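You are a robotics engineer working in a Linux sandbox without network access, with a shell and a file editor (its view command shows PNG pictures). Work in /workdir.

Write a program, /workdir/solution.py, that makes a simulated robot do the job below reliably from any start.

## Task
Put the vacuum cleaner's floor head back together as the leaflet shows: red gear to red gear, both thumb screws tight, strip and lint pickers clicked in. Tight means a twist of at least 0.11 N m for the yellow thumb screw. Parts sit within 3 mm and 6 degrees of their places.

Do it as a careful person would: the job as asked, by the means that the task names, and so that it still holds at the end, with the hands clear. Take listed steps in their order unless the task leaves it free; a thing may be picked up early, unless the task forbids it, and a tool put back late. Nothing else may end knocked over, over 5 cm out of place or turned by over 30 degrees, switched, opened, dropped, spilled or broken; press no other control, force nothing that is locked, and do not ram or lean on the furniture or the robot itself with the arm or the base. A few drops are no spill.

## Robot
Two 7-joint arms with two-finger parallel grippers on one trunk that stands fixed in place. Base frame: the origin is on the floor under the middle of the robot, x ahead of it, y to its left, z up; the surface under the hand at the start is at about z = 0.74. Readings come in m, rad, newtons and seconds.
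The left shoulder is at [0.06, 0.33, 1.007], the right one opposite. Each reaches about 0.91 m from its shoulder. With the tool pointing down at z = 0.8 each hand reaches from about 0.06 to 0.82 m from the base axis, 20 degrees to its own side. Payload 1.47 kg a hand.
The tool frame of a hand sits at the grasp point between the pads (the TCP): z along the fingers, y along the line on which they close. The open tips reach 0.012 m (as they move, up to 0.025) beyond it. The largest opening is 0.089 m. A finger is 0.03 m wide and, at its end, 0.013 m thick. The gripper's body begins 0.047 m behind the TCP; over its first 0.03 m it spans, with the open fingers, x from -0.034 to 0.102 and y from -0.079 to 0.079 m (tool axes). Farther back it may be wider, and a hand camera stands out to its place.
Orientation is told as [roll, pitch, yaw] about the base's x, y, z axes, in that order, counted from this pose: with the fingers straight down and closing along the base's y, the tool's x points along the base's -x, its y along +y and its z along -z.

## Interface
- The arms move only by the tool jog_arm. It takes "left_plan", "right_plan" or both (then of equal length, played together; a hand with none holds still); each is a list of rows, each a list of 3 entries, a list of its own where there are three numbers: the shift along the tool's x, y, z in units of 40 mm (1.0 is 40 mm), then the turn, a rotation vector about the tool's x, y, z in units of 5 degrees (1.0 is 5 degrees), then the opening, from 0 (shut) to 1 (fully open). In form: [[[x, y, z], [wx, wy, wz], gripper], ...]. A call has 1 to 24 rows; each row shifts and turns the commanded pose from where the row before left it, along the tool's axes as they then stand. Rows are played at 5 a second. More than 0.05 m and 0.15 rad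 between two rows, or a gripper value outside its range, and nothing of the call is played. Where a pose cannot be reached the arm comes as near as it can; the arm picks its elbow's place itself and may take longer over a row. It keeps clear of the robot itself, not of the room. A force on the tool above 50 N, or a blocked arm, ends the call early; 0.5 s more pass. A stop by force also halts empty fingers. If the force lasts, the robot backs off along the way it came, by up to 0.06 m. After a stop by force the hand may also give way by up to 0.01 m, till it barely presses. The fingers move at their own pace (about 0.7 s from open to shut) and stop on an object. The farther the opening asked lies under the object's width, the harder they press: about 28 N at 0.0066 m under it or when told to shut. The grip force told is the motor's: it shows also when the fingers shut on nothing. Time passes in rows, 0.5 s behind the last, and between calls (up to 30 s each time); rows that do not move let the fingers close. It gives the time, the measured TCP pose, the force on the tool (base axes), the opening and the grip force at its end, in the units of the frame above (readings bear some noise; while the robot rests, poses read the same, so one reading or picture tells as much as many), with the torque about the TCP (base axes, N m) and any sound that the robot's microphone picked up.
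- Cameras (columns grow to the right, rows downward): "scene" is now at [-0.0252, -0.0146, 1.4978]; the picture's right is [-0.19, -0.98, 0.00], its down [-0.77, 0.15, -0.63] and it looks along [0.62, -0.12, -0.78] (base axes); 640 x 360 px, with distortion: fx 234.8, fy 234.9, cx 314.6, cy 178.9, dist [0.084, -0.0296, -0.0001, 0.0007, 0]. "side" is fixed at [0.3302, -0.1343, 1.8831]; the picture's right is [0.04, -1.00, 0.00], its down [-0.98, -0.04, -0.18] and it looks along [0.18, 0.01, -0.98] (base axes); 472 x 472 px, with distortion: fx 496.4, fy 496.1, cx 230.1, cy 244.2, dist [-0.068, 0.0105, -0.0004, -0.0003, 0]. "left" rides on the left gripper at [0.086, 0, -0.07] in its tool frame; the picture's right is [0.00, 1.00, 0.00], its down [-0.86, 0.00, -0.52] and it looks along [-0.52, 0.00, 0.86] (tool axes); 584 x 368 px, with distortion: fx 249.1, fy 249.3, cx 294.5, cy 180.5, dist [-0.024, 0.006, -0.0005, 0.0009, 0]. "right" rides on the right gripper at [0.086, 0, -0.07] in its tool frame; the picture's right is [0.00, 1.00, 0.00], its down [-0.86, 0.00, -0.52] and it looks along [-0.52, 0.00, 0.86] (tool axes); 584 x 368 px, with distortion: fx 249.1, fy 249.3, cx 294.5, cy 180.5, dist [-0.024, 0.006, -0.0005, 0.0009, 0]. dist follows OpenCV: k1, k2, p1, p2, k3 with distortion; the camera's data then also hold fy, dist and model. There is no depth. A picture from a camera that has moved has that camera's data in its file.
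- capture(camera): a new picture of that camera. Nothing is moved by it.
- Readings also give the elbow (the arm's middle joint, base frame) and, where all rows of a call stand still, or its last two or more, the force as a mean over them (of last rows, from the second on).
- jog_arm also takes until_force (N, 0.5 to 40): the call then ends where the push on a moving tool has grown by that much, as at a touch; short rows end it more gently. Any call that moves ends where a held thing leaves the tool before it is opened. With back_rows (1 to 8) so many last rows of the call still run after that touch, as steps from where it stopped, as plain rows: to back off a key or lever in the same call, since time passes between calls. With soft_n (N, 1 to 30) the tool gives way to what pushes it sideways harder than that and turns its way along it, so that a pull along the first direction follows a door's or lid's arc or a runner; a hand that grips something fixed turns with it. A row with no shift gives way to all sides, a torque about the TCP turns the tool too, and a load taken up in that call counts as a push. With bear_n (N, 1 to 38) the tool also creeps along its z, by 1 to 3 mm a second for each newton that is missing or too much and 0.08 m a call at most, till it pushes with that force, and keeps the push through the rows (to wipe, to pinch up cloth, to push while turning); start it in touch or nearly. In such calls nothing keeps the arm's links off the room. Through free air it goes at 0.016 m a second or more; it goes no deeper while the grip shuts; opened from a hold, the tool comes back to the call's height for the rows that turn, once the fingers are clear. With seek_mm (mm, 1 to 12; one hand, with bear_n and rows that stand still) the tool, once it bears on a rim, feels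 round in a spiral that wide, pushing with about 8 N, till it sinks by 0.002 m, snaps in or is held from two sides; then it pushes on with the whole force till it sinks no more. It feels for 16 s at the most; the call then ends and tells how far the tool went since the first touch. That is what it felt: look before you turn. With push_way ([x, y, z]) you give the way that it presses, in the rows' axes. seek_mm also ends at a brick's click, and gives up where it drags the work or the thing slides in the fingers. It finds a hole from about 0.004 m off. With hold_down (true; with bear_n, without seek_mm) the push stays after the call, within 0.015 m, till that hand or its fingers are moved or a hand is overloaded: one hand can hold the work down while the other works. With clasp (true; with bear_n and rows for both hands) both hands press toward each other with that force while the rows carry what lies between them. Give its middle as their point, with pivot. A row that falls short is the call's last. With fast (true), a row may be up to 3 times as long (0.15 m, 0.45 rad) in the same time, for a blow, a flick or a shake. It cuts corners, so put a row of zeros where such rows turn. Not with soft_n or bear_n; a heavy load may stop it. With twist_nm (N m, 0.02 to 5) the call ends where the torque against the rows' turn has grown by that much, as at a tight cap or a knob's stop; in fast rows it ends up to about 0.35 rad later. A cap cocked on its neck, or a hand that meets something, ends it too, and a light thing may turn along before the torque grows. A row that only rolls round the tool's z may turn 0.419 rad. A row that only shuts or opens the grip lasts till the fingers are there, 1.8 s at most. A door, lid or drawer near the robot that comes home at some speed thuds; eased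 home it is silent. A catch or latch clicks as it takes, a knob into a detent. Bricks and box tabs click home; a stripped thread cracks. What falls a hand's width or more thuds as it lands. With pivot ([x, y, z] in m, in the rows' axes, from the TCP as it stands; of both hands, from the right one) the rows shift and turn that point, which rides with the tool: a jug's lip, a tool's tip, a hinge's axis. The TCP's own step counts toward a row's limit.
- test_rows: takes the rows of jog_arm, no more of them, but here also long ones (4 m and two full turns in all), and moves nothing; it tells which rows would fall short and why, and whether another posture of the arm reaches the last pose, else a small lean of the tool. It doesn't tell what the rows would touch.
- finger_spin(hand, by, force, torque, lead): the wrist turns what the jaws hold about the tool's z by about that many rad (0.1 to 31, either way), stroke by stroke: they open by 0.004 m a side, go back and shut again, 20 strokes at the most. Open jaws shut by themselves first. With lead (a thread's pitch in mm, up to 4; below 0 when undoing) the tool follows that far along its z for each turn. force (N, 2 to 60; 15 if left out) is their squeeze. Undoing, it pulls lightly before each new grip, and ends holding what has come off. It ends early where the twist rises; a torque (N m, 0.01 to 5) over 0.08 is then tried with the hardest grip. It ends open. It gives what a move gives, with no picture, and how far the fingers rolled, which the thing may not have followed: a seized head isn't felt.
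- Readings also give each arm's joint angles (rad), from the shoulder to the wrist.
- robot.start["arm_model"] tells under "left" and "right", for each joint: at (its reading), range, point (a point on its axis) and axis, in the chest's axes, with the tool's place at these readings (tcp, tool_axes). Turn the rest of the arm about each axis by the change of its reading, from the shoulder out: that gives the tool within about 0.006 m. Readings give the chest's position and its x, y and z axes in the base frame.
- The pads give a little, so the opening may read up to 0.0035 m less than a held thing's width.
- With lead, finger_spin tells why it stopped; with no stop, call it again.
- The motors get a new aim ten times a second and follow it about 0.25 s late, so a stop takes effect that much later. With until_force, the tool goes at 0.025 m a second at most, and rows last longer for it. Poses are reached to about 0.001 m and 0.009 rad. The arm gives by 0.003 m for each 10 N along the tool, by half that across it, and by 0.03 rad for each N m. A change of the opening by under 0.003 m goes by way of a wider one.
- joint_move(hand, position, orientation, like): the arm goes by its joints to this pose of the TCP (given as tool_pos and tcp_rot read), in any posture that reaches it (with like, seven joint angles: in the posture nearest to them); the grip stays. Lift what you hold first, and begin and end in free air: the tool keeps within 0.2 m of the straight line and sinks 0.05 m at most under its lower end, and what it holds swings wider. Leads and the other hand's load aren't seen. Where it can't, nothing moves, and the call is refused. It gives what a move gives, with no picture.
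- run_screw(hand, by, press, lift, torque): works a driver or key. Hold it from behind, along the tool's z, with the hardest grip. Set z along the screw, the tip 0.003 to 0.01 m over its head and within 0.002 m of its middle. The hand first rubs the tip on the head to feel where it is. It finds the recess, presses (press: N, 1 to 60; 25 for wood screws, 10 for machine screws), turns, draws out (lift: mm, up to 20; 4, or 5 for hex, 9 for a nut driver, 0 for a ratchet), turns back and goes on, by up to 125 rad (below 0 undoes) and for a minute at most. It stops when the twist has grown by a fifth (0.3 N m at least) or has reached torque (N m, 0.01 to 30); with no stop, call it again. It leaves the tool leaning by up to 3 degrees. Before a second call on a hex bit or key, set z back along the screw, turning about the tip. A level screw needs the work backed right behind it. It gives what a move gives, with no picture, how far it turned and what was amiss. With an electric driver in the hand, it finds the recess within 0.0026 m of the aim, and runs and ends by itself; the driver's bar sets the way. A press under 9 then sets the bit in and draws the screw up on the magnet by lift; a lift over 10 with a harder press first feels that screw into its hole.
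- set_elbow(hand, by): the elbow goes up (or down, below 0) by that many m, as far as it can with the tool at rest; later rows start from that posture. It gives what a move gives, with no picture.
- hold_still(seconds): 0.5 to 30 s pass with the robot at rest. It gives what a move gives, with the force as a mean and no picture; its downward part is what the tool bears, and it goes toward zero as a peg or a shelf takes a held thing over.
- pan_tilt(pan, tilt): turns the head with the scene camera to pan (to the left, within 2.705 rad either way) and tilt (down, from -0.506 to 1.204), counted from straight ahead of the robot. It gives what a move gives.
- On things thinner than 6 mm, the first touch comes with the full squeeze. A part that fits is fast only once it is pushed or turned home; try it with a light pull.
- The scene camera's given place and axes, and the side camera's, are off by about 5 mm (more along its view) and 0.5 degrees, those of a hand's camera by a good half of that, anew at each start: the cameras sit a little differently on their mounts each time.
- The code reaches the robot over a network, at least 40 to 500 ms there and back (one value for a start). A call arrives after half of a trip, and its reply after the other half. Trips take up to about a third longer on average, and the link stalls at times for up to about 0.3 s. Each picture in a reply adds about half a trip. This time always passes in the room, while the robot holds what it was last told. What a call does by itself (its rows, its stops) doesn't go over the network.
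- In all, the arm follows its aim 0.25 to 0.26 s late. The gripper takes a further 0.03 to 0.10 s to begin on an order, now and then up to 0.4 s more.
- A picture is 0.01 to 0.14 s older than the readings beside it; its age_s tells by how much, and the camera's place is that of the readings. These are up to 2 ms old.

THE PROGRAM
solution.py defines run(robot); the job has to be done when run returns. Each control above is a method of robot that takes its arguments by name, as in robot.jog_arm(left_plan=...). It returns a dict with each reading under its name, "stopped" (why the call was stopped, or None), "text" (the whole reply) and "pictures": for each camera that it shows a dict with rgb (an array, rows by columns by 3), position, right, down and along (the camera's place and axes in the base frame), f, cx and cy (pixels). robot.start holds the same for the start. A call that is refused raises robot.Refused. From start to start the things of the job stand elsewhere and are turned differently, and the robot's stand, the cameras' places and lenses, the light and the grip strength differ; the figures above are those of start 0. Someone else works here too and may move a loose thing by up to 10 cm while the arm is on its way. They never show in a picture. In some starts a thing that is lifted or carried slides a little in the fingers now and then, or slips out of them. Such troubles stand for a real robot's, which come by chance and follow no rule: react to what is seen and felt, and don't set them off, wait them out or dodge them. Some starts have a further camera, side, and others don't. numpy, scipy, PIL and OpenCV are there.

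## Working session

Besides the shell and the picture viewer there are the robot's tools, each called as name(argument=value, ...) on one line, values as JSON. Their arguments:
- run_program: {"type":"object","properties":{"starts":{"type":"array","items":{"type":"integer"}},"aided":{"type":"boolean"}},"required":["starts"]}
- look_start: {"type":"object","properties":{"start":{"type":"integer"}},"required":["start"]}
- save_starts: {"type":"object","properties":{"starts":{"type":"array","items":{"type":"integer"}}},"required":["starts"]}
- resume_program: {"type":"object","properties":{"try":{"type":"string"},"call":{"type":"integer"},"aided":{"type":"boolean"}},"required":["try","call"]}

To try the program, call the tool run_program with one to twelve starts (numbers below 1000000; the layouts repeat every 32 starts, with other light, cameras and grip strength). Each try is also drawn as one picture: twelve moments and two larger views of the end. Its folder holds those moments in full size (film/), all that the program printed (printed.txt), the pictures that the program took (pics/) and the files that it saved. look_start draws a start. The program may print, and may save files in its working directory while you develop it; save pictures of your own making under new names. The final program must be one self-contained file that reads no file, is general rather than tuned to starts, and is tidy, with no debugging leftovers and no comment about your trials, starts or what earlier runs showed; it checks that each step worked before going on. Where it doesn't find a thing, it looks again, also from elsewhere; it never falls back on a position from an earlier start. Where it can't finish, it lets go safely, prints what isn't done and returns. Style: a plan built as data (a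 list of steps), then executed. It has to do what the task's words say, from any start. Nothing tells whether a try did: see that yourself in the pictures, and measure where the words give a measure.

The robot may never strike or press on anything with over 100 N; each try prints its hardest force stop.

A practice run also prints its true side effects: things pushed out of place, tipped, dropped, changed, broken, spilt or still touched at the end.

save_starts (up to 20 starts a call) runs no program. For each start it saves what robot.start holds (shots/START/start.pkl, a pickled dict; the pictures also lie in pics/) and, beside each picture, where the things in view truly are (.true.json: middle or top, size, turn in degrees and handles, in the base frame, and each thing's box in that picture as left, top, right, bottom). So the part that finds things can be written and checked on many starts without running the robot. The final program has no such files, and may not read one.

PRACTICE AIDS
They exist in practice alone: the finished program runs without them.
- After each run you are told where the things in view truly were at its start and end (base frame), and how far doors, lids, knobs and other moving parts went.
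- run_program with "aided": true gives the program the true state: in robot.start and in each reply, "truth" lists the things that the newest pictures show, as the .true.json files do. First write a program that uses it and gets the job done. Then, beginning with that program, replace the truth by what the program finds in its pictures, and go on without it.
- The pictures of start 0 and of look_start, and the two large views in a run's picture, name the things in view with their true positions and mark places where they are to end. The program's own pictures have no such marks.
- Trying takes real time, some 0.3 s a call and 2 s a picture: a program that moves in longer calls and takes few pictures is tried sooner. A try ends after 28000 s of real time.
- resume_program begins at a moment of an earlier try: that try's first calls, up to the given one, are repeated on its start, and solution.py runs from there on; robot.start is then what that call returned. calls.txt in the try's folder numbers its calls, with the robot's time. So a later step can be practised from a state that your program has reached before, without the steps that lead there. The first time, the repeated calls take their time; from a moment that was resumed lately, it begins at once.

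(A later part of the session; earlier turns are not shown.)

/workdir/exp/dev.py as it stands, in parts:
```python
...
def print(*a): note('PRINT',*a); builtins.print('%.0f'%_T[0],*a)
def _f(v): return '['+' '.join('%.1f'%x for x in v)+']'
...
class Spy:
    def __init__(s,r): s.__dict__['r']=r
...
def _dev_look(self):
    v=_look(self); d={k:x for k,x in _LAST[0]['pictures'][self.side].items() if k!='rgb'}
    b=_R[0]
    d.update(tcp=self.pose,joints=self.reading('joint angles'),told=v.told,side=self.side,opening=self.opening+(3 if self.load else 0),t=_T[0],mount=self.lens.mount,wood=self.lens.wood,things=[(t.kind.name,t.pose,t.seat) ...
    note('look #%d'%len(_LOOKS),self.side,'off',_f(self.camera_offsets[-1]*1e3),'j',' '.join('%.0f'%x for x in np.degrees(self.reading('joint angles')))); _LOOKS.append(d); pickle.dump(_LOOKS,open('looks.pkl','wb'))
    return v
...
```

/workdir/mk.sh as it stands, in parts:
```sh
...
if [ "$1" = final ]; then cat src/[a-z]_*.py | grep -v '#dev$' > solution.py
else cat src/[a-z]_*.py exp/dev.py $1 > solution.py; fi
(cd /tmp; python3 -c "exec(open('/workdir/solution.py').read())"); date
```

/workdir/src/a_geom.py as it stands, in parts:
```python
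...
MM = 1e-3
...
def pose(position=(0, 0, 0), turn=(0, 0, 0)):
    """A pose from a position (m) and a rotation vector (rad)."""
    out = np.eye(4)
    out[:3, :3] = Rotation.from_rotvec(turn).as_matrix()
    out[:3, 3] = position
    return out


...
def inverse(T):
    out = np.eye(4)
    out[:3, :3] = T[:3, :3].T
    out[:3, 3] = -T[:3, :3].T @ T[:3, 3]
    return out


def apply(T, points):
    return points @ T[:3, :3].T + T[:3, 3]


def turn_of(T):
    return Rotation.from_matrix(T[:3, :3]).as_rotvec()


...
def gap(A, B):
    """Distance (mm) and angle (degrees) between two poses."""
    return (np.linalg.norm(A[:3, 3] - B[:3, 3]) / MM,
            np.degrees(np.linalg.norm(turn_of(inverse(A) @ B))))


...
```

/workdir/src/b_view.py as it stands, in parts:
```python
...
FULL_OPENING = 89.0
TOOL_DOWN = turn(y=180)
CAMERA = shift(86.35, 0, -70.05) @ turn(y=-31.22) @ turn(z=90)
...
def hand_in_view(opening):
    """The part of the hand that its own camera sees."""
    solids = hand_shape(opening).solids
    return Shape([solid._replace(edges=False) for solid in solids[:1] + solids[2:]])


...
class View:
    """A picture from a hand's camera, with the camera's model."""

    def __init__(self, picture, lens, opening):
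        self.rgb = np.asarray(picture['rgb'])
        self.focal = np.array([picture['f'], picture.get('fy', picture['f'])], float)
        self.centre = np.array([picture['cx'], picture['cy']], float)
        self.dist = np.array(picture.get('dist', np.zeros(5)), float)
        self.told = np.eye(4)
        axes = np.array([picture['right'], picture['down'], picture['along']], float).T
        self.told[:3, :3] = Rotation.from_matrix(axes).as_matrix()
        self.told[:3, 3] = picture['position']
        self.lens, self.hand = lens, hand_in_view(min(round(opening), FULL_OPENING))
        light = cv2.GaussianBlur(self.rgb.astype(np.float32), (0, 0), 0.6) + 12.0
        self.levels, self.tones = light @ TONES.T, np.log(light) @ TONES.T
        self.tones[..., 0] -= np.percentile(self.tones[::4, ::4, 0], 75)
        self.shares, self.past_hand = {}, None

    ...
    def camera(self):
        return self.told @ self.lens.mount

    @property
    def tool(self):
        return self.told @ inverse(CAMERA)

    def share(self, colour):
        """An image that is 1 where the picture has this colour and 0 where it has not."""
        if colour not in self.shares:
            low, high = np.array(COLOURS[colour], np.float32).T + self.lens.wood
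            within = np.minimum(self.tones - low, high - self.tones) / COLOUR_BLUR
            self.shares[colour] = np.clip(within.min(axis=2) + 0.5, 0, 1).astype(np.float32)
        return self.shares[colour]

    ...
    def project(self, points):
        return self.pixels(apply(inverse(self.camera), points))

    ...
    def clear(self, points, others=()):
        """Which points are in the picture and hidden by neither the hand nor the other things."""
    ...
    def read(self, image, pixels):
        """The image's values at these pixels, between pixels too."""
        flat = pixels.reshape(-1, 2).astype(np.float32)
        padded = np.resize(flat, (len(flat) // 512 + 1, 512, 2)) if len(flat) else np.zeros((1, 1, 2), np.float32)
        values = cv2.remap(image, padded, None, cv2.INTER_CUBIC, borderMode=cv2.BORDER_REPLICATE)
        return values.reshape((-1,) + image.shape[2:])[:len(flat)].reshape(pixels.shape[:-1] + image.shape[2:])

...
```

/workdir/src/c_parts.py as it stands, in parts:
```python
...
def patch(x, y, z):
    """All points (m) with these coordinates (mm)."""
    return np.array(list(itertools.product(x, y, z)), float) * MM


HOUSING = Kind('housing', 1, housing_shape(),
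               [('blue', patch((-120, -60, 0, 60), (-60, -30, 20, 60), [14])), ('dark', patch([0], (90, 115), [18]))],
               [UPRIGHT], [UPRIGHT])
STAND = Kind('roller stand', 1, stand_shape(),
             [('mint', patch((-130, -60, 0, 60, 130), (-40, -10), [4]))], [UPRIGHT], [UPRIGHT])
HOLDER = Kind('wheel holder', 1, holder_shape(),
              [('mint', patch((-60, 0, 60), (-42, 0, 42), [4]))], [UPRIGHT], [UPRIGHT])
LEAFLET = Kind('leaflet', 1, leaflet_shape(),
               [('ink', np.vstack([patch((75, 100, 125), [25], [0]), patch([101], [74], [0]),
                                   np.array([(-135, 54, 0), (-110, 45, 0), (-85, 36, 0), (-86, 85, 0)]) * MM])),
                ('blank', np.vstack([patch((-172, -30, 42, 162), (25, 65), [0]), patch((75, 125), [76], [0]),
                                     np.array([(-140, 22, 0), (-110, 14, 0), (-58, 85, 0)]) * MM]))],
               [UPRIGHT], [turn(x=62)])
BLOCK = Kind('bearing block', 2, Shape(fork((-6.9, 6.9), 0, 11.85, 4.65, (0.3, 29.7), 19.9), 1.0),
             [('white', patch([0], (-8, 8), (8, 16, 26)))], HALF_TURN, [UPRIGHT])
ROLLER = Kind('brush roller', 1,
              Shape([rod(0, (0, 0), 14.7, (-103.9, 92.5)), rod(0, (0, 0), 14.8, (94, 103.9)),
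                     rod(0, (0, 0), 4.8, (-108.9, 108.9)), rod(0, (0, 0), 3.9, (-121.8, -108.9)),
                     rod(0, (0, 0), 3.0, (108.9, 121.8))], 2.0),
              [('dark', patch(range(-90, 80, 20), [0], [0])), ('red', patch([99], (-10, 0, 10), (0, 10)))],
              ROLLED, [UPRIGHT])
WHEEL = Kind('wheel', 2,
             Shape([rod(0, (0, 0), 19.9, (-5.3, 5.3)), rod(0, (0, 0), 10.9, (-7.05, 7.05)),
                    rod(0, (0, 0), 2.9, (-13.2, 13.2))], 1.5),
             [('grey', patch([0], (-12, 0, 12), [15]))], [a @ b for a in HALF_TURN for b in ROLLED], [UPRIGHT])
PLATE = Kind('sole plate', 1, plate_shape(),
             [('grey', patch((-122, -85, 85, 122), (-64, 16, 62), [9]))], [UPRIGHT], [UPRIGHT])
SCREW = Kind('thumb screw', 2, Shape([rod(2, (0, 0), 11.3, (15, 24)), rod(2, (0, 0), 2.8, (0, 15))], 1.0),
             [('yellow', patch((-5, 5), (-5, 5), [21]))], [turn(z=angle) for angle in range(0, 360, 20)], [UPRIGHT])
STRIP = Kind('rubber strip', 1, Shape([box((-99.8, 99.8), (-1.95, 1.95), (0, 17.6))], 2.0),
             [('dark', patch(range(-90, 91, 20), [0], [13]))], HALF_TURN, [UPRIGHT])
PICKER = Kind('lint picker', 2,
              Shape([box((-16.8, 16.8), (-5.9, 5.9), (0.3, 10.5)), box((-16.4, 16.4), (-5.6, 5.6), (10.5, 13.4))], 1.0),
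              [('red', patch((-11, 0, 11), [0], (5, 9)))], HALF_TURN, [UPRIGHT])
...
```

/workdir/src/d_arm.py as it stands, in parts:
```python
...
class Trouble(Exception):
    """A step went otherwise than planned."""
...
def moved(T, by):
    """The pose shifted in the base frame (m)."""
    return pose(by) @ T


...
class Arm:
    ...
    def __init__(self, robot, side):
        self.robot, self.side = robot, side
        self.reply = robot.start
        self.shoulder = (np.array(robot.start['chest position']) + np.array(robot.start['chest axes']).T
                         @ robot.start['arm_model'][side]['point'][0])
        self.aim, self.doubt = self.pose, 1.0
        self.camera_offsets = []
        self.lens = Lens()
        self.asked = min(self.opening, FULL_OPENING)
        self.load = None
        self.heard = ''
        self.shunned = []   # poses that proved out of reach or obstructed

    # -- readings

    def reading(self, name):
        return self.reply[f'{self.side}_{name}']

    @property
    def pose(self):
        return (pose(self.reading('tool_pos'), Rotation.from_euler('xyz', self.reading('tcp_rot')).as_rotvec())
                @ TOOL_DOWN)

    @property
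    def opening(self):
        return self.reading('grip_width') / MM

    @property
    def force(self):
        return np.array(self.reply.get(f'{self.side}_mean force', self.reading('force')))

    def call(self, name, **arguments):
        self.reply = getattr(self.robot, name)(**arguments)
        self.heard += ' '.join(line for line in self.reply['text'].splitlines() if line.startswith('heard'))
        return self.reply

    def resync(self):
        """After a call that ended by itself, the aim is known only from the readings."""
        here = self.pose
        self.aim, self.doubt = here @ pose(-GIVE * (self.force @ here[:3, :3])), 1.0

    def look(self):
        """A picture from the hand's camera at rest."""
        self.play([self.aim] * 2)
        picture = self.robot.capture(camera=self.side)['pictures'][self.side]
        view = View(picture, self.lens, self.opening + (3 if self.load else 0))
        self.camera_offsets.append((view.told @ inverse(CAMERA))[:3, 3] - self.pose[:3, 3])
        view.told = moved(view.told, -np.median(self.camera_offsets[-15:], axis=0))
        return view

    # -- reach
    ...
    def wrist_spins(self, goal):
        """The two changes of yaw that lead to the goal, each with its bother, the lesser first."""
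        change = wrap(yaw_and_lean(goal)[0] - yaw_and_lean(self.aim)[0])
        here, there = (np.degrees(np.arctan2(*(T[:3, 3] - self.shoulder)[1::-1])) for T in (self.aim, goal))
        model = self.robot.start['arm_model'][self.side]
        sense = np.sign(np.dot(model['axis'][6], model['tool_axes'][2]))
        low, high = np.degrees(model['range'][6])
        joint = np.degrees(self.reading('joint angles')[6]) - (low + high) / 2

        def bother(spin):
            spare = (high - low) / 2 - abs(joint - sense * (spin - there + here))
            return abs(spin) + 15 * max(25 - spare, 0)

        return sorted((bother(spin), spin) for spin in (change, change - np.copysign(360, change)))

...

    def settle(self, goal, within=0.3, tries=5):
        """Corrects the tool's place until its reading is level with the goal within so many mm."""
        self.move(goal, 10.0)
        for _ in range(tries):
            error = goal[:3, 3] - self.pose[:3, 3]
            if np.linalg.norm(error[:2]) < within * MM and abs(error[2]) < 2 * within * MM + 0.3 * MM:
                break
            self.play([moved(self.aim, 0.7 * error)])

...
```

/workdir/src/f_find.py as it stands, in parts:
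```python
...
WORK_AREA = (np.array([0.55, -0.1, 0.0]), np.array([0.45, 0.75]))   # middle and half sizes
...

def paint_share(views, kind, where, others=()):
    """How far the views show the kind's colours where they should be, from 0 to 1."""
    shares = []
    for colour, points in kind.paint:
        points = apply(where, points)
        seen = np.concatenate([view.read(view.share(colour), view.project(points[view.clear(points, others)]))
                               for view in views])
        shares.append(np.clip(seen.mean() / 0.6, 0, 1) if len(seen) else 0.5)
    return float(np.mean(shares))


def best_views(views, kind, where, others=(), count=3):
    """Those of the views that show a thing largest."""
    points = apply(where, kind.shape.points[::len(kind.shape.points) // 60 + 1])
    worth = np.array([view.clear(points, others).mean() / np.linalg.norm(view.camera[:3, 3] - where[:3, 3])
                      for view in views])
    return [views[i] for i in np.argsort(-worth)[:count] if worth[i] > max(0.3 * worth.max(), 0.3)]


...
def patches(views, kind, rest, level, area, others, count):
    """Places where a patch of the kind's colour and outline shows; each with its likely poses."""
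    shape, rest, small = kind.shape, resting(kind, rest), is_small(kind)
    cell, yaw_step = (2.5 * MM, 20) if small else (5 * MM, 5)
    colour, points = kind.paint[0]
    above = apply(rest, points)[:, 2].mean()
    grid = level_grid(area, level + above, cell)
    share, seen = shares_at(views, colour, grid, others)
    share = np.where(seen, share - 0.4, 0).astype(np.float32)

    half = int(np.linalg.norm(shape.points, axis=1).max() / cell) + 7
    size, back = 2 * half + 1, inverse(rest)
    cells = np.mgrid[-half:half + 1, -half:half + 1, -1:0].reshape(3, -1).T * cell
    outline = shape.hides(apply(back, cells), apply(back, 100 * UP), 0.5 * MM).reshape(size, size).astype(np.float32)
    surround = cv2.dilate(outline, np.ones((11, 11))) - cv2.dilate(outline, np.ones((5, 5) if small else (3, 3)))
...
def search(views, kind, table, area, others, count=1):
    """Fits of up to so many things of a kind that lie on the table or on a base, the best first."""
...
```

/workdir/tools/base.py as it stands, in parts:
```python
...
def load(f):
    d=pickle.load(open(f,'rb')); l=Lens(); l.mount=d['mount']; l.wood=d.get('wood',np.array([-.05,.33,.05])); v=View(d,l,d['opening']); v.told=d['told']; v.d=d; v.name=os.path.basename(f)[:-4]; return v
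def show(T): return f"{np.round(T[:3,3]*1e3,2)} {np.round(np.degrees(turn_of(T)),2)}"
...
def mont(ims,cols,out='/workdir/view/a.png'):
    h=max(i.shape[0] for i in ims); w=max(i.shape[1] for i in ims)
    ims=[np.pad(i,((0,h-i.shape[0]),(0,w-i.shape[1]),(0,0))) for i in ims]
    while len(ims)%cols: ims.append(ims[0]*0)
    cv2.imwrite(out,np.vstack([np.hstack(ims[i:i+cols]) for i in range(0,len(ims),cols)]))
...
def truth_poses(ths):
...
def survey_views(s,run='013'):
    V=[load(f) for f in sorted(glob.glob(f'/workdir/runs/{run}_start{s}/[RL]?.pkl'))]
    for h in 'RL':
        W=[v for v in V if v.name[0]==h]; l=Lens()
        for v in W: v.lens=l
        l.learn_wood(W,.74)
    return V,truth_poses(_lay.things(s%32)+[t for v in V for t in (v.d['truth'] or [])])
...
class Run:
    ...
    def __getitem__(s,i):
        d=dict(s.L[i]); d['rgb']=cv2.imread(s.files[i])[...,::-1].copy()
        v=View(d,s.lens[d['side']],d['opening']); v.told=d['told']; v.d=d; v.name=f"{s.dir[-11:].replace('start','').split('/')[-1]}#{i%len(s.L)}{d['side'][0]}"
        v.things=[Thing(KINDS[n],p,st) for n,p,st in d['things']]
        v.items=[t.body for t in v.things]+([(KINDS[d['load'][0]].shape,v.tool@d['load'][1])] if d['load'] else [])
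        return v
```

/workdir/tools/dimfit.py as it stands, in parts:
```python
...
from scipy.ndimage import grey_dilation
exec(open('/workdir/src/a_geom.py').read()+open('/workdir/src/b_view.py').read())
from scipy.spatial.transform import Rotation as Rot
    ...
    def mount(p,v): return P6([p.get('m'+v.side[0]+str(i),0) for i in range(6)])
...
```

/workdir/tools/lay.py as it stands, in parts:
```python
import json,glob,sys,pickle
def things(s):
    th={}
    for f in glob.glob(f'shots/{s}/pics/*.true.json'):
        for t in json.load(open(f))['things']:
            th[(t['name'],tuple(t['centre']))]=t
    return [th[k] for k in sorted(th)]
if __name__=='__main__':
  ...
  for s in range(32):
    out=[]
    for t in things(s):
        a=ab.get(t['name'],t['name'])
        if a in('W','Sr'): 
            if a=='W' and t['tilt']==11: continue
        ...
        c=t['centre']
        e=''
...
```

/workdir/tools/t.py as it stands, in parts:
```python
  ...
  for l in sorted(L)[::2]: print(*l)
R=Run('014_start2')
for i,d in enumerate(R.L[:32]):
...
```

```bash
cd /workdir && cut -c1-230 runs/016_start2/log.txt | sed 's/elbow \[/e[/' | head -120
```

```text
   0.0 start r [434.2 -159.9 999.0][0 [83.2 -21.1 -51.9 124.0 -17.5 70.2 -140.7] e[28.4 -81.2 282.6] aim [0.0 0.0 0.0][0.0 0.0 0.0] wall 0
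   1.1    elbow r [434.2 -159.9 999.0][0 [73.5 -17.6 -44.1 124.3 -13.1 69.1 -144.5] e[19.2 -60.7 292.5] aim [0.0 0.0 0.0][0.0 0.0 0.0] wall 1
   1.1       []
   4.0 park r [320.0 -498.3 1000.8][ [26.1 -50.4 -43.7 139.2 -32.2 82.8 -110.9] e[-166.7 -123.5 212.9] aim [0.0 0.6 0.3][0.1 -0.1 -0.0] wall 3
   5.6    elbow r [320.6 -497.8 999.7][1 [-18.8 -33.8 -11.5 141.4 -6.6 71.9 -136.4] e[-115.8 30.9 270.8] aim [0.6 1.1 -0.8][-0.1 0.1 -0.0] wall 3
   5.6       []
   5.6 start l [429.9 171.6 1065.3][0 [39.4 -15.5 -14.0 116.3 -3.8 78.8 -153.4] e[-16.4 28.3 295.2] aim [0.0 0.0 0.0][0.0 0.0 0.0] wall 3
   6.6    elbow l [429.9 171.6 1065.3][0 [39.4 -15.4 -14.0 116.3 -3.8 78.8 -153.4] e[-16.4 28.3 295.2] aim [0.0 0.0 0.0][0.0 0.0 0.0] wall 5
   6.6       []
  10.4 park l [280.4 520.6 1000.4][1 [2.6 -45.7 -33.0 142.7 -23.2 79.1 -127.1] e[-177.7 36.1 237.1] aim [0.1 0.2 0.1][-0.1 0.0 0.0] wall 7
  11.8    elbow l [280.5 520.3 1000.2][1 [-24.8 -38.1 -12.9 143.8 -8.1 73.9 -142.7] e[-135.0 -48.8 261.0] aim [0.2 -0.1 -0.1][-0.1 -0.1 0.0] wall 8
  11.8       []
  15.1 go -90 r [551.0 -149.9 888.5][- [1.3 16.1 20.4 110.9 -7.1 54.7 -64.6] e[130.4 21.5 269.8] aim [0.6 0.1 -0.9][-0.2 0.3 -0.1] wall 10
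  16.1 look #0 right off [0.8 1.4 0.2] j 1 16 21 111 -7 54 -65
  17.4    elbow r [550.3 -150.1 887.8][- [1.2 15.9 20.5 111.4 -7.0 54.3 -64.8] e[124.0 21.9 265.7] aim [-0.1 -0.1 -1.6][-0.1 0.1 -0.1] wall 12
  17.4       []
  18.5 look #1 right off [0.8 1.4 0.3] j 1 16 21 111 -7 54 -65
  20.9 go -100 r [684.6 -8.7 888.6][-13 [21.1 58.8 15.9 41.5 -13.7 81.1 -48.1] e[252.6 112.8 107.7] aim [0.0 -0.5 -1.0][-0.1 0.2 -0.1] wall 16
  21.9 look #2 right off [1.0 1.4 0.5] j 21 59 16 42 -14 81 -48
  23.2    elbow r [683.5 -8.6 887.6][-13 [21.1 58.7 15.9 41.9 -13.7 81.0 -48.2] e[251.8 111.8 107.5] aim [-1.1 -0.4 -2.0][-0.1 0.1 0.1] wall 18
  23.2       []
  24.3 look #3 right off [1.0 1.3 0.4] j 21 59 16 42 -14 81 -48
  30.1 go 90 r [449.3 47.9 887.5][-12 [49.7 18.4 -6.3 107.0 2.7 54.7 132.3] e[96.8 106.1 259.9] aim [-0.7 -2.1 -2.5][0.2 0.1 -0.1] wall 23
  31.1 look #4 right off [0.6 -1.2 0.5] j 50 18 -6 107 3 55 132
  32.4    elbow r [449.3 48.0 887.7][-12 [49.7 18.4 -6.2 106.9 2.7 54.7 132.1] e[96.8 106.1 259.9] aim [-0.7 -2.0 -2.3][0.2 0.1 0.2] wall 26
  32.4       []
  33.5 look #5 right off [0.6 -1.3 0.5] j 50 18 -6 107 3 55 132
  36.6 go 170 r [329.6 -53.2 887.7][-1 [47.3 -9.7 -1.6 141.5 -0.1 48.1 55.3] e[4.9 0.3 297.8] aim [-0.4 -3.2 -2.3][0.2 0.1 0.4] wall 29
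  37.7 look #6 right off [1.8 -0.4 0.4] j 47 -10 -2 141 0 48 56
  39.0    elbow r [329.9 -52.8 887.9][-1 [47.3 -9.6 -1.6 141.3 0.0 48.2 55.5] e[4.9 0.3 297.8] aim [-0.1 -2.8 -2.1][0.2 0.1 0.2] wall 32
  39.0       []
  40.1 look #7 right off [1.8 -0.4 0.3] j 47 -10 -2 141 0 48 56
  42.8 go -150 r [501.7 -301.9 887.8][- [30.4 0.8 -26.8 130.0 0.6 49.3 -27.2] e[53.2 5.5 292.9] aim [1.7 -1.9 -2.2][0.2 -0.0 0.4] wall 35
  43.9 look #8 right off [1.8 0.8 0.5] j 30 1 -27 130 0 49 -27
  45.2    elbow r [501.4 -301.4 887.7][1 [30.5 0.7 -26.8 130.2 0.4 49.0 -26.9] e[54.8 6.2 292.6] aim [1.4 -1.4 -2.3][-0.0 -0.2 0.3] wall 37
  45.2       []
  46.3 look #9 right off [1.9 0.7 0.5] j 30 1 -27 130 0 49 -27
  51.0 go -20 r [720.8 -300.4 887.2][3 [6.9 43.2 -6.9 68.1 5.0 69.1 -160.1] e[236.3 22.3 177.1] aim [0.8 -0.4 -2.8][0.0 0.0 0.2] wall 42
  52.0 look #10 right off [-0.5 0.6 0.6] j 7 43 -7 68 5 69 -160
  53.3    elbow r [720.8 -300.3 887.4][3 [6.9 43.2 -6.9 68.1 5.1 69.0 -160.1] e[236.3 22.3 177.1] aim [0.8 -0.3 -2.6][0.0 0.0 0.1] wall 44
  53.3       []
  54.4 look #11 right off [-0.5 0.6 0.6] j 7 43 -7 68 5 69 -160
  57.3 go -90 r [400.4 -253.5 887.2][1 [21.8 -17.5 -9.0 148.8 -3.8 48.1 -74.5] e[-30.5 -23.8 294.7] aim [0.4 -3.5 -2.8][0.0 -0.5 0.2] wall 48
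  58.4 look #12 right off [0.6 1.8 0.1] j 22 -17 -9 148 -4 48 -75
  59.7    elbow r [400.5 -253.3 887.6][1 [21.9 -17.2 -9.1 148.4 -3.6 48.5 -74.7] e[-32.7 -24.3 294.1] aim [0.5 -3.3 -2.4][0.0 -0.2 0.3] wall 51
  59.7       []
  60.8 look #13 right off [0.6 1.8 0.1] j 22 -17 -9 148 -4 48 -75
  62.9 go -90 r [300.3 -153.7 888.2][1 [33.5 -28.5 2.9 157.4 1.6 51.0 -55.2] e[-79.3 -49.1 280.8] aim [0.3 -3.7 -1.8][0.0 -0.2 0.3] wall 53
  63.9 look #14 right off [0.7 1.6 0.4] j 34 -28 3 157 2 51 -55
  65.2    elbow r [300.5 -153.7 888.3][1 [33.5 -28.5 2.9 157.4 1.7 51.0 -55.3] e[-79.3 -49.1 280.8] aim [0.5 -3.7 -1.7][0.0 -0.2 0.3] wall 56
  65.2       []
  66.3 look #15 right off [0.7 1.6 0.4] j 34 -28 3 157 2 51 -55
  70.0 go -90 r [541.7 243.6 891.2][-1 [43.3 58.6 9.2 44.3 2.5 66.6 -43.7] e[195.6 197.0 107.4] aim [-4.4 -1.8 1.2][-0.3 0.2 0.3] wall 60
  71.1 look #16 right off [0.6 1.9 0.6] j 43 58 9 45 3 66 -44
  72.5    elbow r [542.2 243.2 890.8][-1 [43.2 58.3 9.2 45.0 2.5 66.2 -43.7] e[194.2 196.1 109.9] aim [-3.9 -2.2 0.8][-0.2 0.1 0.2] wall 63
  72.5       []
  73.6 look #17 right off [0.6 1.8 0.5] j 43 58 9 45 3 66 -44
  79.0 go -40 r [500.6 -551.8 889.1][6 [-16.2 9.6 -11.0 118.9 2.6 51.6 -168.8] e[94.0 -39.9 280.5] aim [0.5 -1.4 -0.7][0.1 -0.1 0.1] wall 67
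  80.0 look #18 right off [-0.5 0.9 0.4] j -16 10 -11 119 3 52 -169
  81.3    elbow r [499.9 -552.3 888.8][6 [-16.2 9.6 -11.0 118.9 2.6 51.6 -168.8] e[94.0 -39.9 280.5] aim [-0.2 -1.9 -1.0][0.1 -0.1 0.1] wall 70
  81.3       []
  82.4 look #19 right off [-0.5 0.9 0.4] j -16 10 -11 119 3 52 -169
  86.2 go -90 r [649.7 -100.5 889.4][1 [22.0 35.7 -0.8 79.9 0.3 64.3 -69.1] e[200.5 79.2 205.4] aim [-0.2 -0.4 -0.5][-0.1 -0.1 0.2] wall 73
  87.2 look #20 right off [0.7 1.6 0.0] j 22 36 -1 80 0 64 -69
  88.5    elbow r [649.2 -100.7 889.4][1 [21.8 35.6 -0.7 80.2 0.3 64.0 -69.3] e[195.5 78.5 207.6] aim [-0.7 -0.6 -0.5][0.0 -0.3 0.3] wall 76
  88.5       []
  89.6 look #21 right off [0.6 1.6 0.0] j 22 36 -1 80 0 64 -69
  94.6 go -40 r [452.4 -598.4 886.8][- [-26.6 6.8 -7.9 122.7 1.3 50.8 -175.5] e[74.5 -43.6 282.2] aim [2.4 1.6 -3.2][0.1 0.1 0.1] wall 80
  96.4 look #22 right off [-0.9 0.9 0.3] j -27 7 -8 123 1 51 -176
  97.7    elbow r [452.4 -599.3 886.9][- [-26.7 6.9 -8.0 122.6 1.3 50.8 -175.6] e[73.2 -47.8 283.8] aim [2.4 0.7 -3.1][0.1 0.1 0.1] wall 83
  97.7       []
  98.8 look #23 right off [-0.8 0.9 0.3] j -27 7 -8 123 1 51 -176
 103.6 go -40 r [450.7 49.6 889.1][-61 [14.2 22.0 33.6 105.7 -14.2 56.6 -86.2] e[137.1 66.0 251.6] aim [0.6 -0.3 -0.7][0.0 0.2 0.0] wall 88
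 104.6 look #24 right off [-0.4 0.8 0.2] j 14 22 34 106 -14 56 -86
 106.3    elbow r [450.5 49.8 889.5][-61 [37.1 18.7 7.7 106.3 -2.7 55.2 -94.1] e[109.0 90.2 262.8] aim [0.4 -0.1 -0.3][0.3 0.1 0.1] wall 91
 106.3       []
 107.4 look #25 right off [-0.4 0.9 0.2] j 37 19 8 106 -3 55 -94
 109.7 go -40 r [631.5 25.6 890.3][-54 [22.0 58.6 8.7 41.6 11.0 87.9 -114.3] e[253.6 111.3 110.3] aim [0.9 0.1 0.2][0.1 -0.2 0.2] wall 94
 110.8 look #26 right off [-0.4 1.0 1.1] j 22 58 9 42 11 88 -114
 112.1    elbow r [631.3 25.9 890.6][-54 [22.1 58.5 8.6 41.8 11.0 87.8 -114.3] e[253.6 111.3 110.3] aim [0.7 0.4 0.5][0.1 -0.2 0.2] wall 96
 112.1       []
 113.2 look #27 right off [-0.4 1.1 1.1] j 22 58 9 42 11 88 -114
 118.7 park r [323.6 -499.1 998.2][- [-9.5 -34.4 -19.1 140.9 -11.0 72.3 -132.1] e[-128.1 3.7 266.8] aim [3.6 0.9 -1.8][0.1 -0.1 -0.0] wall 101
 119.9    elbow r [323.4 -498.9 998.0][- [-22.9 -32.7 -8.2 141.2 -4.5 71.3 -138.4] e[-106.6 37.8 274.6] aim [3.4 1.1 -2.0][0.1 -0.1 -0.0] wall 102
 119.9       []
```

```bash
cd /workdir && cat > /tmp/o.py <<'E'
exec(open('/workdir/tools/base.py').read())
L=pickle.load(open('/workdir/runs/016_start2/looks.pkl','rb'))
A=[];b=[];rots=[];Ts=[]
for d in L:
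    T=np.eye(4); T[:3,:3]=Rotation.from_matrix(np.array([d['right'],d['down'],d['along']]).T).as_matrix(); T[:3,3]=d['position']
    t=d['tcp']; Ts.append((t,T))
    A.append(np.c_[np.eye(3),t[:3,:3]]); b.append(T[:3,3]-t[:3,3])
    rots.append(np.degrees(turn_of(inverse(t@CAMERA)@T)))
A=np.vstack(A); b=np.concatenate(b)
x=np.linalg.lstsq(A,b,rcond=None)[0]; print(x*1e3); print(np.round((A@x-b).reshape(-1,3).T*1e3,2))
print(np.round(np.array(rots).T,2))
print([np.round(np.degrees(turn_of(T@inverse(t@CAMERA))),2).tolist() for t,T in Ts[::2]])
for s in range(6):
    d=pickle.load(open(f'/workdir/shots/{s}/start.pkl','rb'))
    for h in('right','left'):
        t=pose(d[h+'_tool_pos'],Rotation.from_euler('xyz',d[h+'_tcp_rot']).as_rotvec())@TOOL_DOWN; p=d['pictures'][h]
        T=np.eye(4); T[:3,:3]=Rotation.from_matrix(np.array([p['right'],p['down'],p['along']]).T).as_matrix(); T[:3,3]=p['position']
        print(s,h,show(inverse(t@CAMERA)@T),d[h+'_tcp_rot'],d[h+'_tool_pos'])
E
python3 /tmp/o.py
```

```text
[ 5.31164497e-01 -4.10051426e-02  1.02436216e+00  8.76648374e+01
  7.13526009e-02 -6.95560618e+01]
[[-0.06 -0.06 -0.09 -0.09 -0.02 -0.02  0.2   0.2   0.12  0.02 -0.18 -0.18
  -0.18 -0.18 -0.18 -0.18  0.15  0.15  0.02  0.02 -0.04  0.06  0.36  0.36
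   0.02 -0.07 -0.07 -0.07]
 [ 0.07  0.07  0.02  0.12 -0.18 -0.08  0.21  0.21 -0.08  0.02  0.04  0.04
  -0.28 -0.28 -0.08 -0.08 -0.22 -0.12  0.01  0.01 -0.18 -0.18  0.19  0.19
   0.24  0.03  0.2   0.1 ]
 [ 0.14  0.04 -0.28 -0.18 -0.07 -0.07  0.    0.1  -0.26 -0.26 -0.12 -0.12
   0.08  0.08 -0.12 -0.12  0.05  0.15  0.08  0.08  0.28  0.28  0.04  0.04
   0.23  0.23 -0.15 -0.15]]
[[ 0.13  0.13  0.19  0.19  0.03  0.03  0.09  0.1   0.19  0.19  0.06  0.05
   0.21  0.21  0.19  0.19  0.22  0.21  0.05  0.05  0.14  0.13  0.14  0.14
   0.06  0.06  0.08  0.08]
 [ 0.04  0.04  0.02  0.02 -0.08 -0.08 -0.1  -0.1  -0.04 -0.04  0.09  0.09
  -0.05 -0.05 -0.05 -0.05  0.08  0.08  0.03  0.03  0.03  0.03  0.1   0.11
   0.11  0.03  0.17  0.16]
 [-0.04 -0.04 -0.03 -0.03 -0.01 -0.    0.01  0.01 -0.01 -0.    0.07  0.07
   0.07  0.07  0.07  0.07 -0.01 -0.01  0.1   0.1   0.03  0.03  0.15  0.13
   0.13  0.08  0.08  0.08]]
[[0.13, -0.02, 0.05], [0.18, -0.04, 0.04], [-0.03, -0.08, -0.04], [0.06, -0.1, -0.06], [0.13, -0.15, -0.02], [0.13, 0.01, -0.01], [0.21, 0.01, -0.09], [0.19, 0.01, -0.08], [0.22, -0.07, 0.03], [0.09, -0.01, -0.06], [0.14, -0.04, -0.01], [0.22, 0.01, -0.07], [0.17, -0.06, -0.06], [0.19, -0.05, -0.04]]
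0 right [ 0.1   0.54 -1.37] [-0.01  0.07  0.02] [0.0, 0.0, 0.0] [0.6014, -0.2596, 0.9956]
0 left [-0.5  -0.41 -0.77] [0.01 0.04 0.03] [0.0, 0.0, 0.0] [0.4307, 0.1699, 1.0236]
1 right [ 0.2   0.28 -0.94] [ 0.07 -0.03  0.12] [0.0, 0.0, 0.0] [0.3694, -0.1297, 1.0791]
1 left [ 0.1 -0.1 -0.7] [0.08 0.   0.1 ] [0.0, 0.0, 0.0] [0.4145, 0.2058, 1.0731]
2 right [ 0.2  -0.05 -0.79] [-0.01  0.04  0.07] [0.0, 0.0, 0.0] [0.4342, -0.1599, 0.999]
2 left [ 0.7   0.53 -0.2 ] [0.01 0.05 0.08] [0.0, 0.0, 0.0] [0.4299, 0.1716, 1.0653]
3 right [ 0.7   1.07 -1.28] [ 0.01  0.   -0.02] [0.0, 0.0, 0.0] [0.4684, -0.3395, 1.0359]
3 left [ 0.5  -0.42 -1.13] [ 0.04  0.01 -0.  ] [0.0, 0.0, 0.0] [0.3852, 0.0718, 1.0652]
4 right [ 0.    1.26 -0.82] [ 0.17 -0.03 -0.04] [0.0, 0.0, 0.0] [0.4291, -0.3179, 1.0156]
4 left [ 0.4   0.53 -0.2 ] [ 0.16  0.01 -0.06] [0.0, 0.0, 0.0] [0.4495, 0.1104, 1.019]
5 right [-0.17  0.66 -0.91] [ 0.09 -0.02  0.02] [0.0, -0.002, -0.002] [0.4109, -0.2131, 1.0413]
5 left [-0.3   0.84 -0.13] [ 0.01 -0.03  0.1 ] [0.0, 0.0, 0.0] [0.4567, 0.2563, 1.015]
```

```bash
cd /workdir && cat > /tmp/b.py <<'E'
exec(open('/workdir/tools/base.py').read())
ims=[]
def crop(v,p,r=40,sc=3):
    c=v.project(np.array([p]))[0]; x,y=int(c[0]),int(c[1])
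    im=np.pad(v.rgb,((r,r),(r,r),(0,0)))[max(y,0):y+2*r,max(x,0):x+2*r,::-1]
    if im.shape[:2]!=(2*r,2*r): return None
    im=cv2.resize(im,None,fx=sc/1.5,fy=sc/1.5,interpolation=cv2.INTER_CUBIC); cv2.putText(im,v.name,(2,12),0,.4,(0,255,255),1); return im
for s in range(12):
    V,T=survey_views(s)
    for P in T['block']:
        W=best_views(V,BLOCK,P,count=2)
        for v in W:
            v.name=f'{s}{v.name}'[:5]; im=crop(v,P[:3,3]+(0,0,.02))
            if im is not None: ims.append(im)
R=Run('014_start2')
for i,p in [(12,(391,-275)),(15,(848,-146)),(21,(375,-526)),(31,(483,-220)),(32,(483,-220)),(46,(598,-623)),(7,(762,265)),(6,(762,265))]:
    im=crop(R[i],np.array([p[0],p[1],755])*MM)
    if im is not None: ims.append(im)
mont(ims,9)
E
python3 /tmp/b.py
```

```text
(no output)
```

View /workdir/view/a.png

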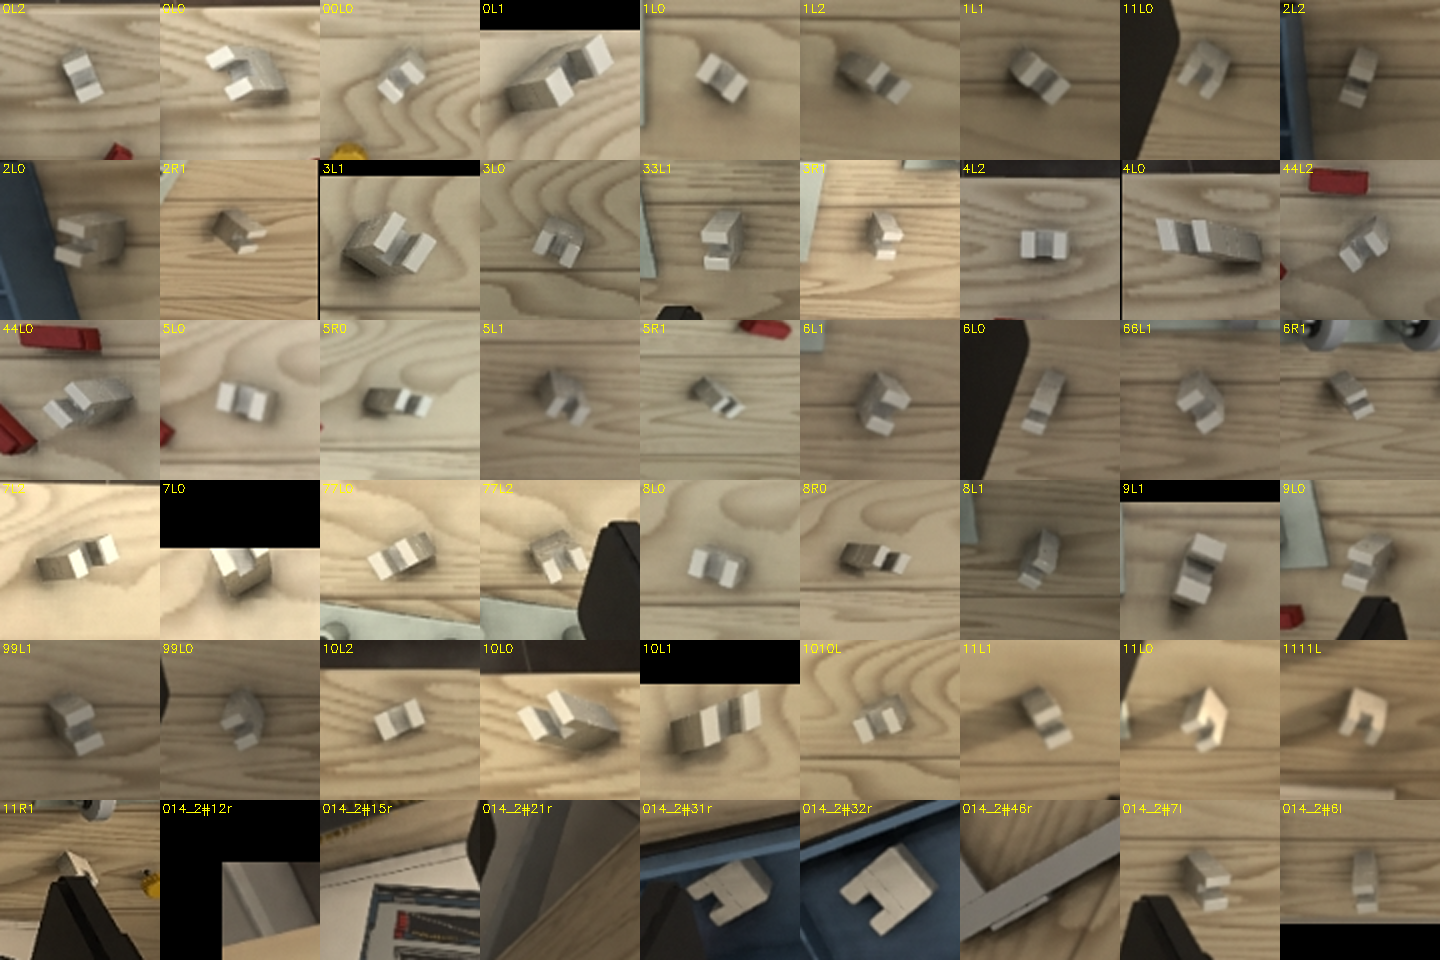

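```bash
cd /workdir
python3 - <<'E'
def sub(p,a,b,n=1):
    s=open(p).read(); assert s.count(a)>=1,(p,a); open(p,'w').write(s.replace(a,b) if n==0 else s.replace(a,b,n))
# view: pose from the tool's reading
sub('src/b_view.py','''    def __init__(self, picture, lens, opening):
''','''    def __init__(self, picture, lens, tool, opening):
''')
sub('src/b_view.py','''        self.told = np.eye(4)
        axes = np.array([picture['right'], picture['down'], picture['along']], float).T
        self.told[:3, :3] = Rotation.from_matrix(axes).as_matrix()
        self.told[:3, 3] = picture['position']
        self.lens, self.hand = lens, hand_in_view(min(round(opening), FULL_OPENING))
''','''        self.lens, self.tool, self.hand = lens, tool, hand_in_view(min(round(opening), FULL_OPENING))
''')
sub('src/b_view.py','''        return self.told @ self.lens.mount

    @property
    def tool(self):
        return self.told @ inverse(CAMERA)
''','''        return self.tool @ CAMERA @ self.lens.mount
''')
sub('src/d_arm.py','''        self.camera_offsets = []
''','')
sub('src/d_arm.py','''        view = View(picture, self.lens, self.opening + (3 if self.load else 0))
        self.camera_offsets.append((view.told @ inverse(CAMERA))[:3, 3] - self.pose[:3, 3])
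        view.told = moved(view.told, -np.median(self.camera_offsets[-15:], axis=0))
        return view
''','''        return View(picture, self.lens, self.pose, self.opening + (3 if self.load else 0))
''')
sub('src/d_arm.py','''    @property
    def force(self):''','''    @property
    def joints(self):
        return np.degrees(self.reading('joint angles'))

    @property
    def force(self):''')
sub('src/d_arm.py',"joint = np.degrees(self.reading('joint angles')[6]) - (low + high) / 2","joint = self.joints[6] - (low + high) / 2")
sub('src/d_arm.py','''    def settle(self''','''    def raise_elbow(self):
        """Left to itself, the upper arm would wind up till a joint is at its end."""
        if abs(self.joints[2]) > 20:
            self.call('set_elbow', hand=self.side, by=0.3)
            self.resync()

    def swing(self, goal, joints):
        """Goes by the joints to a goal in free air, in the posture nearest to these angles (degrees)."""
        try:
            self.call('joint_move', hand=self.side, position=goal[:3, 3].tolist(), like=np.radians(joints).tolist(),
                      orientation=Rotation.from_matrix((goal @ TOOL_DOWN)[:3, :3]).as_euler('xyz').tolist())
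        except self.robot.Refused as refusal:
            raise Trouble(f'the {self.side} arm cannot unwind: {refusal}')
        self.resync()

    def settle(self''')
sub('exp/dev.py',"told=v.told,","")
sub('exp/dev.py',"'off',_f(self.camera_offsets[-1]*1e3),","")
sub('tools/base.py',"v=View(d,l,d['opening']); v.told=d['told'];","v=View(d,l,d['told']@inverse(CAMERA),d['opening']);")
sub('tools/base.py',"v=View(d,s.lens[d['side']],d['opening']); v.told=d['told'];","v=View(d,s.lens[d['side']],d['tcp'] if 'tcp' in d else d['told']@inverse(CAMERA),d['opening']);")
# paint
sub('src/c_parts.py',"[('white', patch([0], (-8, 8), (8, 16, 26)))]","[('white', np.vstack([patch((-3, 3), (-8.2, 8.2), (0.3, 29.7)), patch((-6.9, 6.9), (-8, 0, 8), (4, 14)),\n                                  patch([0], (-11.85, 11.85), (5, 15, 25))]))]")
sub('src/f_find.py','''def paint_share(views, kind, where, others=()):
    """How far the views show the kind's colours where they should be, from 0 to 1."""
    shares = []
    for colour, points in kind.paint:
        points = apply(where, points)
        seen = np.concatenate([view.read(view.share(colour), view.project(points[view.clear(points, others)]))
                               for view in views])
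        shares.append(np.clip(seen.mean() / 0.6, 0, 1) if len(seen) else 0.5)
    return float(np.mean(shares))
''','''def paint(kind, where):
    """The kind's colours, each with points that show it; white takes on the wood's hue unless it faces up."""
    for colour, points in kind.paint:
        points = apply(where, points)
        yield colour, points[points[:, 2] > points[:, 2].max() - 3 * MM] if colour == 'white' else points


def paint_share(views, kind, where, others=()):
    """How far the views show the kind's colours where they should be, from 0 to 1."""
    shares = []
    for colour, points in paint(kind, where):
        seen = np.concatenate([view.read(view.share(colour), view.project(points[view.clear(points, others)]))
                               for view in views])
        if len(seen):
            shares.append(np.clip(seen.mean() / 0.6, 0, 1))
    return float(np.mean(shares)) if shares else 0.5
''')
sub('src/f_find.py','''    colour, points = kind.paint[0]
    above = apply(rest, points)[:, 2].mean()
''','''    colour, points = next(paint(kind, rest))
    above = points[:, 2].mean()
''')
E
cat tools/t_find.py; cat tools/both.sh
```

```text
exec(open('/workdir/tools/base.py').read())
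import time
KK=dict(housing=HOUSING,leaflet=LEAFLET,plate=PLATE,stand=STAND,holder=HOLDER,roller=ROLLER,strip=STRIP,wheel=WHEEL,screw=SCREW,picker=PICKER,block=BLOCK)
def emulate(s,V,T):
    f=f'/workdir/view/mount{s}.pkl'
    if os.path.exists(f):
        V[0].lens.mount,V[-1].lens.mount=pickle.load(open(f,'rb')); return
    items=[(KK[n].shape,T[n][0]) for n in('housing','plate','stand','holder') if n in T]
    def sight(x):
        V[0].lens.mount=nudge(x[:6]); V[-1].lens.mount=nudge(x[6:12])
        return [(v,sh,t@nudge([x[12+3*i],x[13+3*i],0,0,0,x[14+3*i]]),()) for v in V for i,(sh,t) in enumerate(items)]
    x,sc=solve_edges(sight,(3,3,3,.5,.5,.5)*2+(.03,.03,.3)*len(items),(7,6,5,4,3,2,1.5,1.3))
    print('emulated',x[:12].round(1),sc); pickle.dump((V[0].lens.mount,V[-1].lens.mount),open(f,'wb'))
for s in map(int,sys.argv[1:]):
    V,T=survey_views(s); emulate(s,V,T); known=[]; P={}; out=[]
    for n,k in KK.items():
        t0=time.time(); got=[]; W=V[3:] if n in('housing',) else V
        if k.name in NESTS:
            b,ns=NESTS[k.name]
            got=sorted([recognise(W,k,P[b.name]@x,(4,4,0,0,0,2),known) for x in ns],key=lambda f:-f.score)[:k.count]
            pass
            got=[f for f in got if f.score>SURE]
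        if n=='leaflet': got=[search_leaflet(W,.74,known)]
        if len(got)<k.count: got+=search(W,k,.74,WORK_AREA,known,k.count-len(got)+1)
        for f in got[:k.count]: known.append((k.shape,f.pose)); P[k.name]=f.pose
        e=[]
        for f in got:
            t=min(T.get(n,[np.eye(4)]),key=lambda t:gap(t,f.pose)[0])
            d=gap(t,f.pose)[0]; y=min(abs(wrap(yaw_of(t@a)-yaw_of(f.pose))) for a in k.alike); e.append('%.2f'%f.score+('' if d<2.5 and (y<4 or n=='screw') else '!%.0f,%.0f'%(d,y)+(str((inverse(t)@f.pose)[:2,3].round(3)) if n=='leaflet' else '')))
        out.append(f"{n} {' '.join(e)};")
    print(s,' '.join(out),flush=True)
#!/bin/bash
cd /workdir; export OMP_NUM_THREADS=1 OPENBLAS_NUM_THREADS=1
python3 $1 $2 > view/f1.txt 2>&1 & python3 $1 $3 > view/f2.txt 2>&1; wait; cat view/f1.txt view/f2.txt
```

```bash
cd /workdir && cat > tools/t_block.py <<'E'
exec(open('/workdir/tools/base.py').read())
KK=dict(housing=HOUSING,leaflet=LEAFLET,plate=PLATE,stand=STAND,holder=HOLDER,roller=ROLLER,strip=STRIP,wheel=WHEEL,screw=SCREW,picker=PICKER,block=BLOCK)
def rep(name,V,known,T):
    got=search(V,BLOCK,.74,WORK_AREA,known,4)
    print(name,' '.join('%.2f'%f.score+('' if min(gap(t,f.pose)[0] for t in T)<3.5 else '!%.0f(%.0f,%.0f)'%(min(gap(t,f.pose)[0] for t in T),*f.pose[:2,3]*1e3)) for f in got),flush=True)
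for a in sys.argv[1:]:
    if '_' in a:
        R=Run(a.replace('_','_start')); V=[R[i] for i in(0,1,2,6,7,8)]; s=int(a.split('_')[1])
        T=truth_poses(_lay.things(s%32)); known=[t.body for t in R[12].things if t.kind is not BLOCK]
    else:
        s=int(a); V,T=survey_views(s); V[0].lens.mount,V[-1].lens.mount=pickle.load(open(f'/workdir/view/mount{s}.pkl','rb'))
        known=[(KK[n].shape,t) for n in T if n not in('block','leaflet') for t in T[n]]
    rep(a,V,known,T['block'])
E
tools/both.sh tools/t_block.py "0 1 2 3 4 5 014_0 014_2" "6 7 8 9 10 11 014_3"
```

```text
0 0.64 0.64 0.26!390(845,25) 0.25!467(862,-110)
1 0.65 0.60 0.25!305(913,339) 0.22!413(631,-231)
2 0.72 0.68 0.27!298(630,533) 0.23!670(394,-643)
3 0.59 0.58 0.26!344(784,-342) 0.24!734(339,-643)
4 0.62 0.62 0.33!867(988,-675) 0.27!693(574,-663)
5 0.56 0.54 0.36!223(816,-55) 0.18!543(678,-372)
014_0 0.44 0.44 0.25!556(853,-286) 0.20!186(252,76)
014_2 0.62 0.60 0.29!456(821,-299) 0.22!303(633,539)
6 0.67 0.61 0.30!870(975,-741) 0.25!471(776,-381)
7 0.73 0.69 0.40!876(937,-594) 0.35!902(933,-627)
8 0.58 0.58 0.25!803(399,-634) 0.18!480(817,-424)
9 0.60 0.52 0.32!951(935,-727) 0.25!550(722,-379)
10 0.74 0.66 0.24!481(818,-165) 0.21!590(784,-382)
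11 0.72 0.70 0.41!661(614,-591) 0.30!620(745,-573)
014_3 0.68 0.54 0.41!758(989,-711) 0.33!679(987,-626)
```

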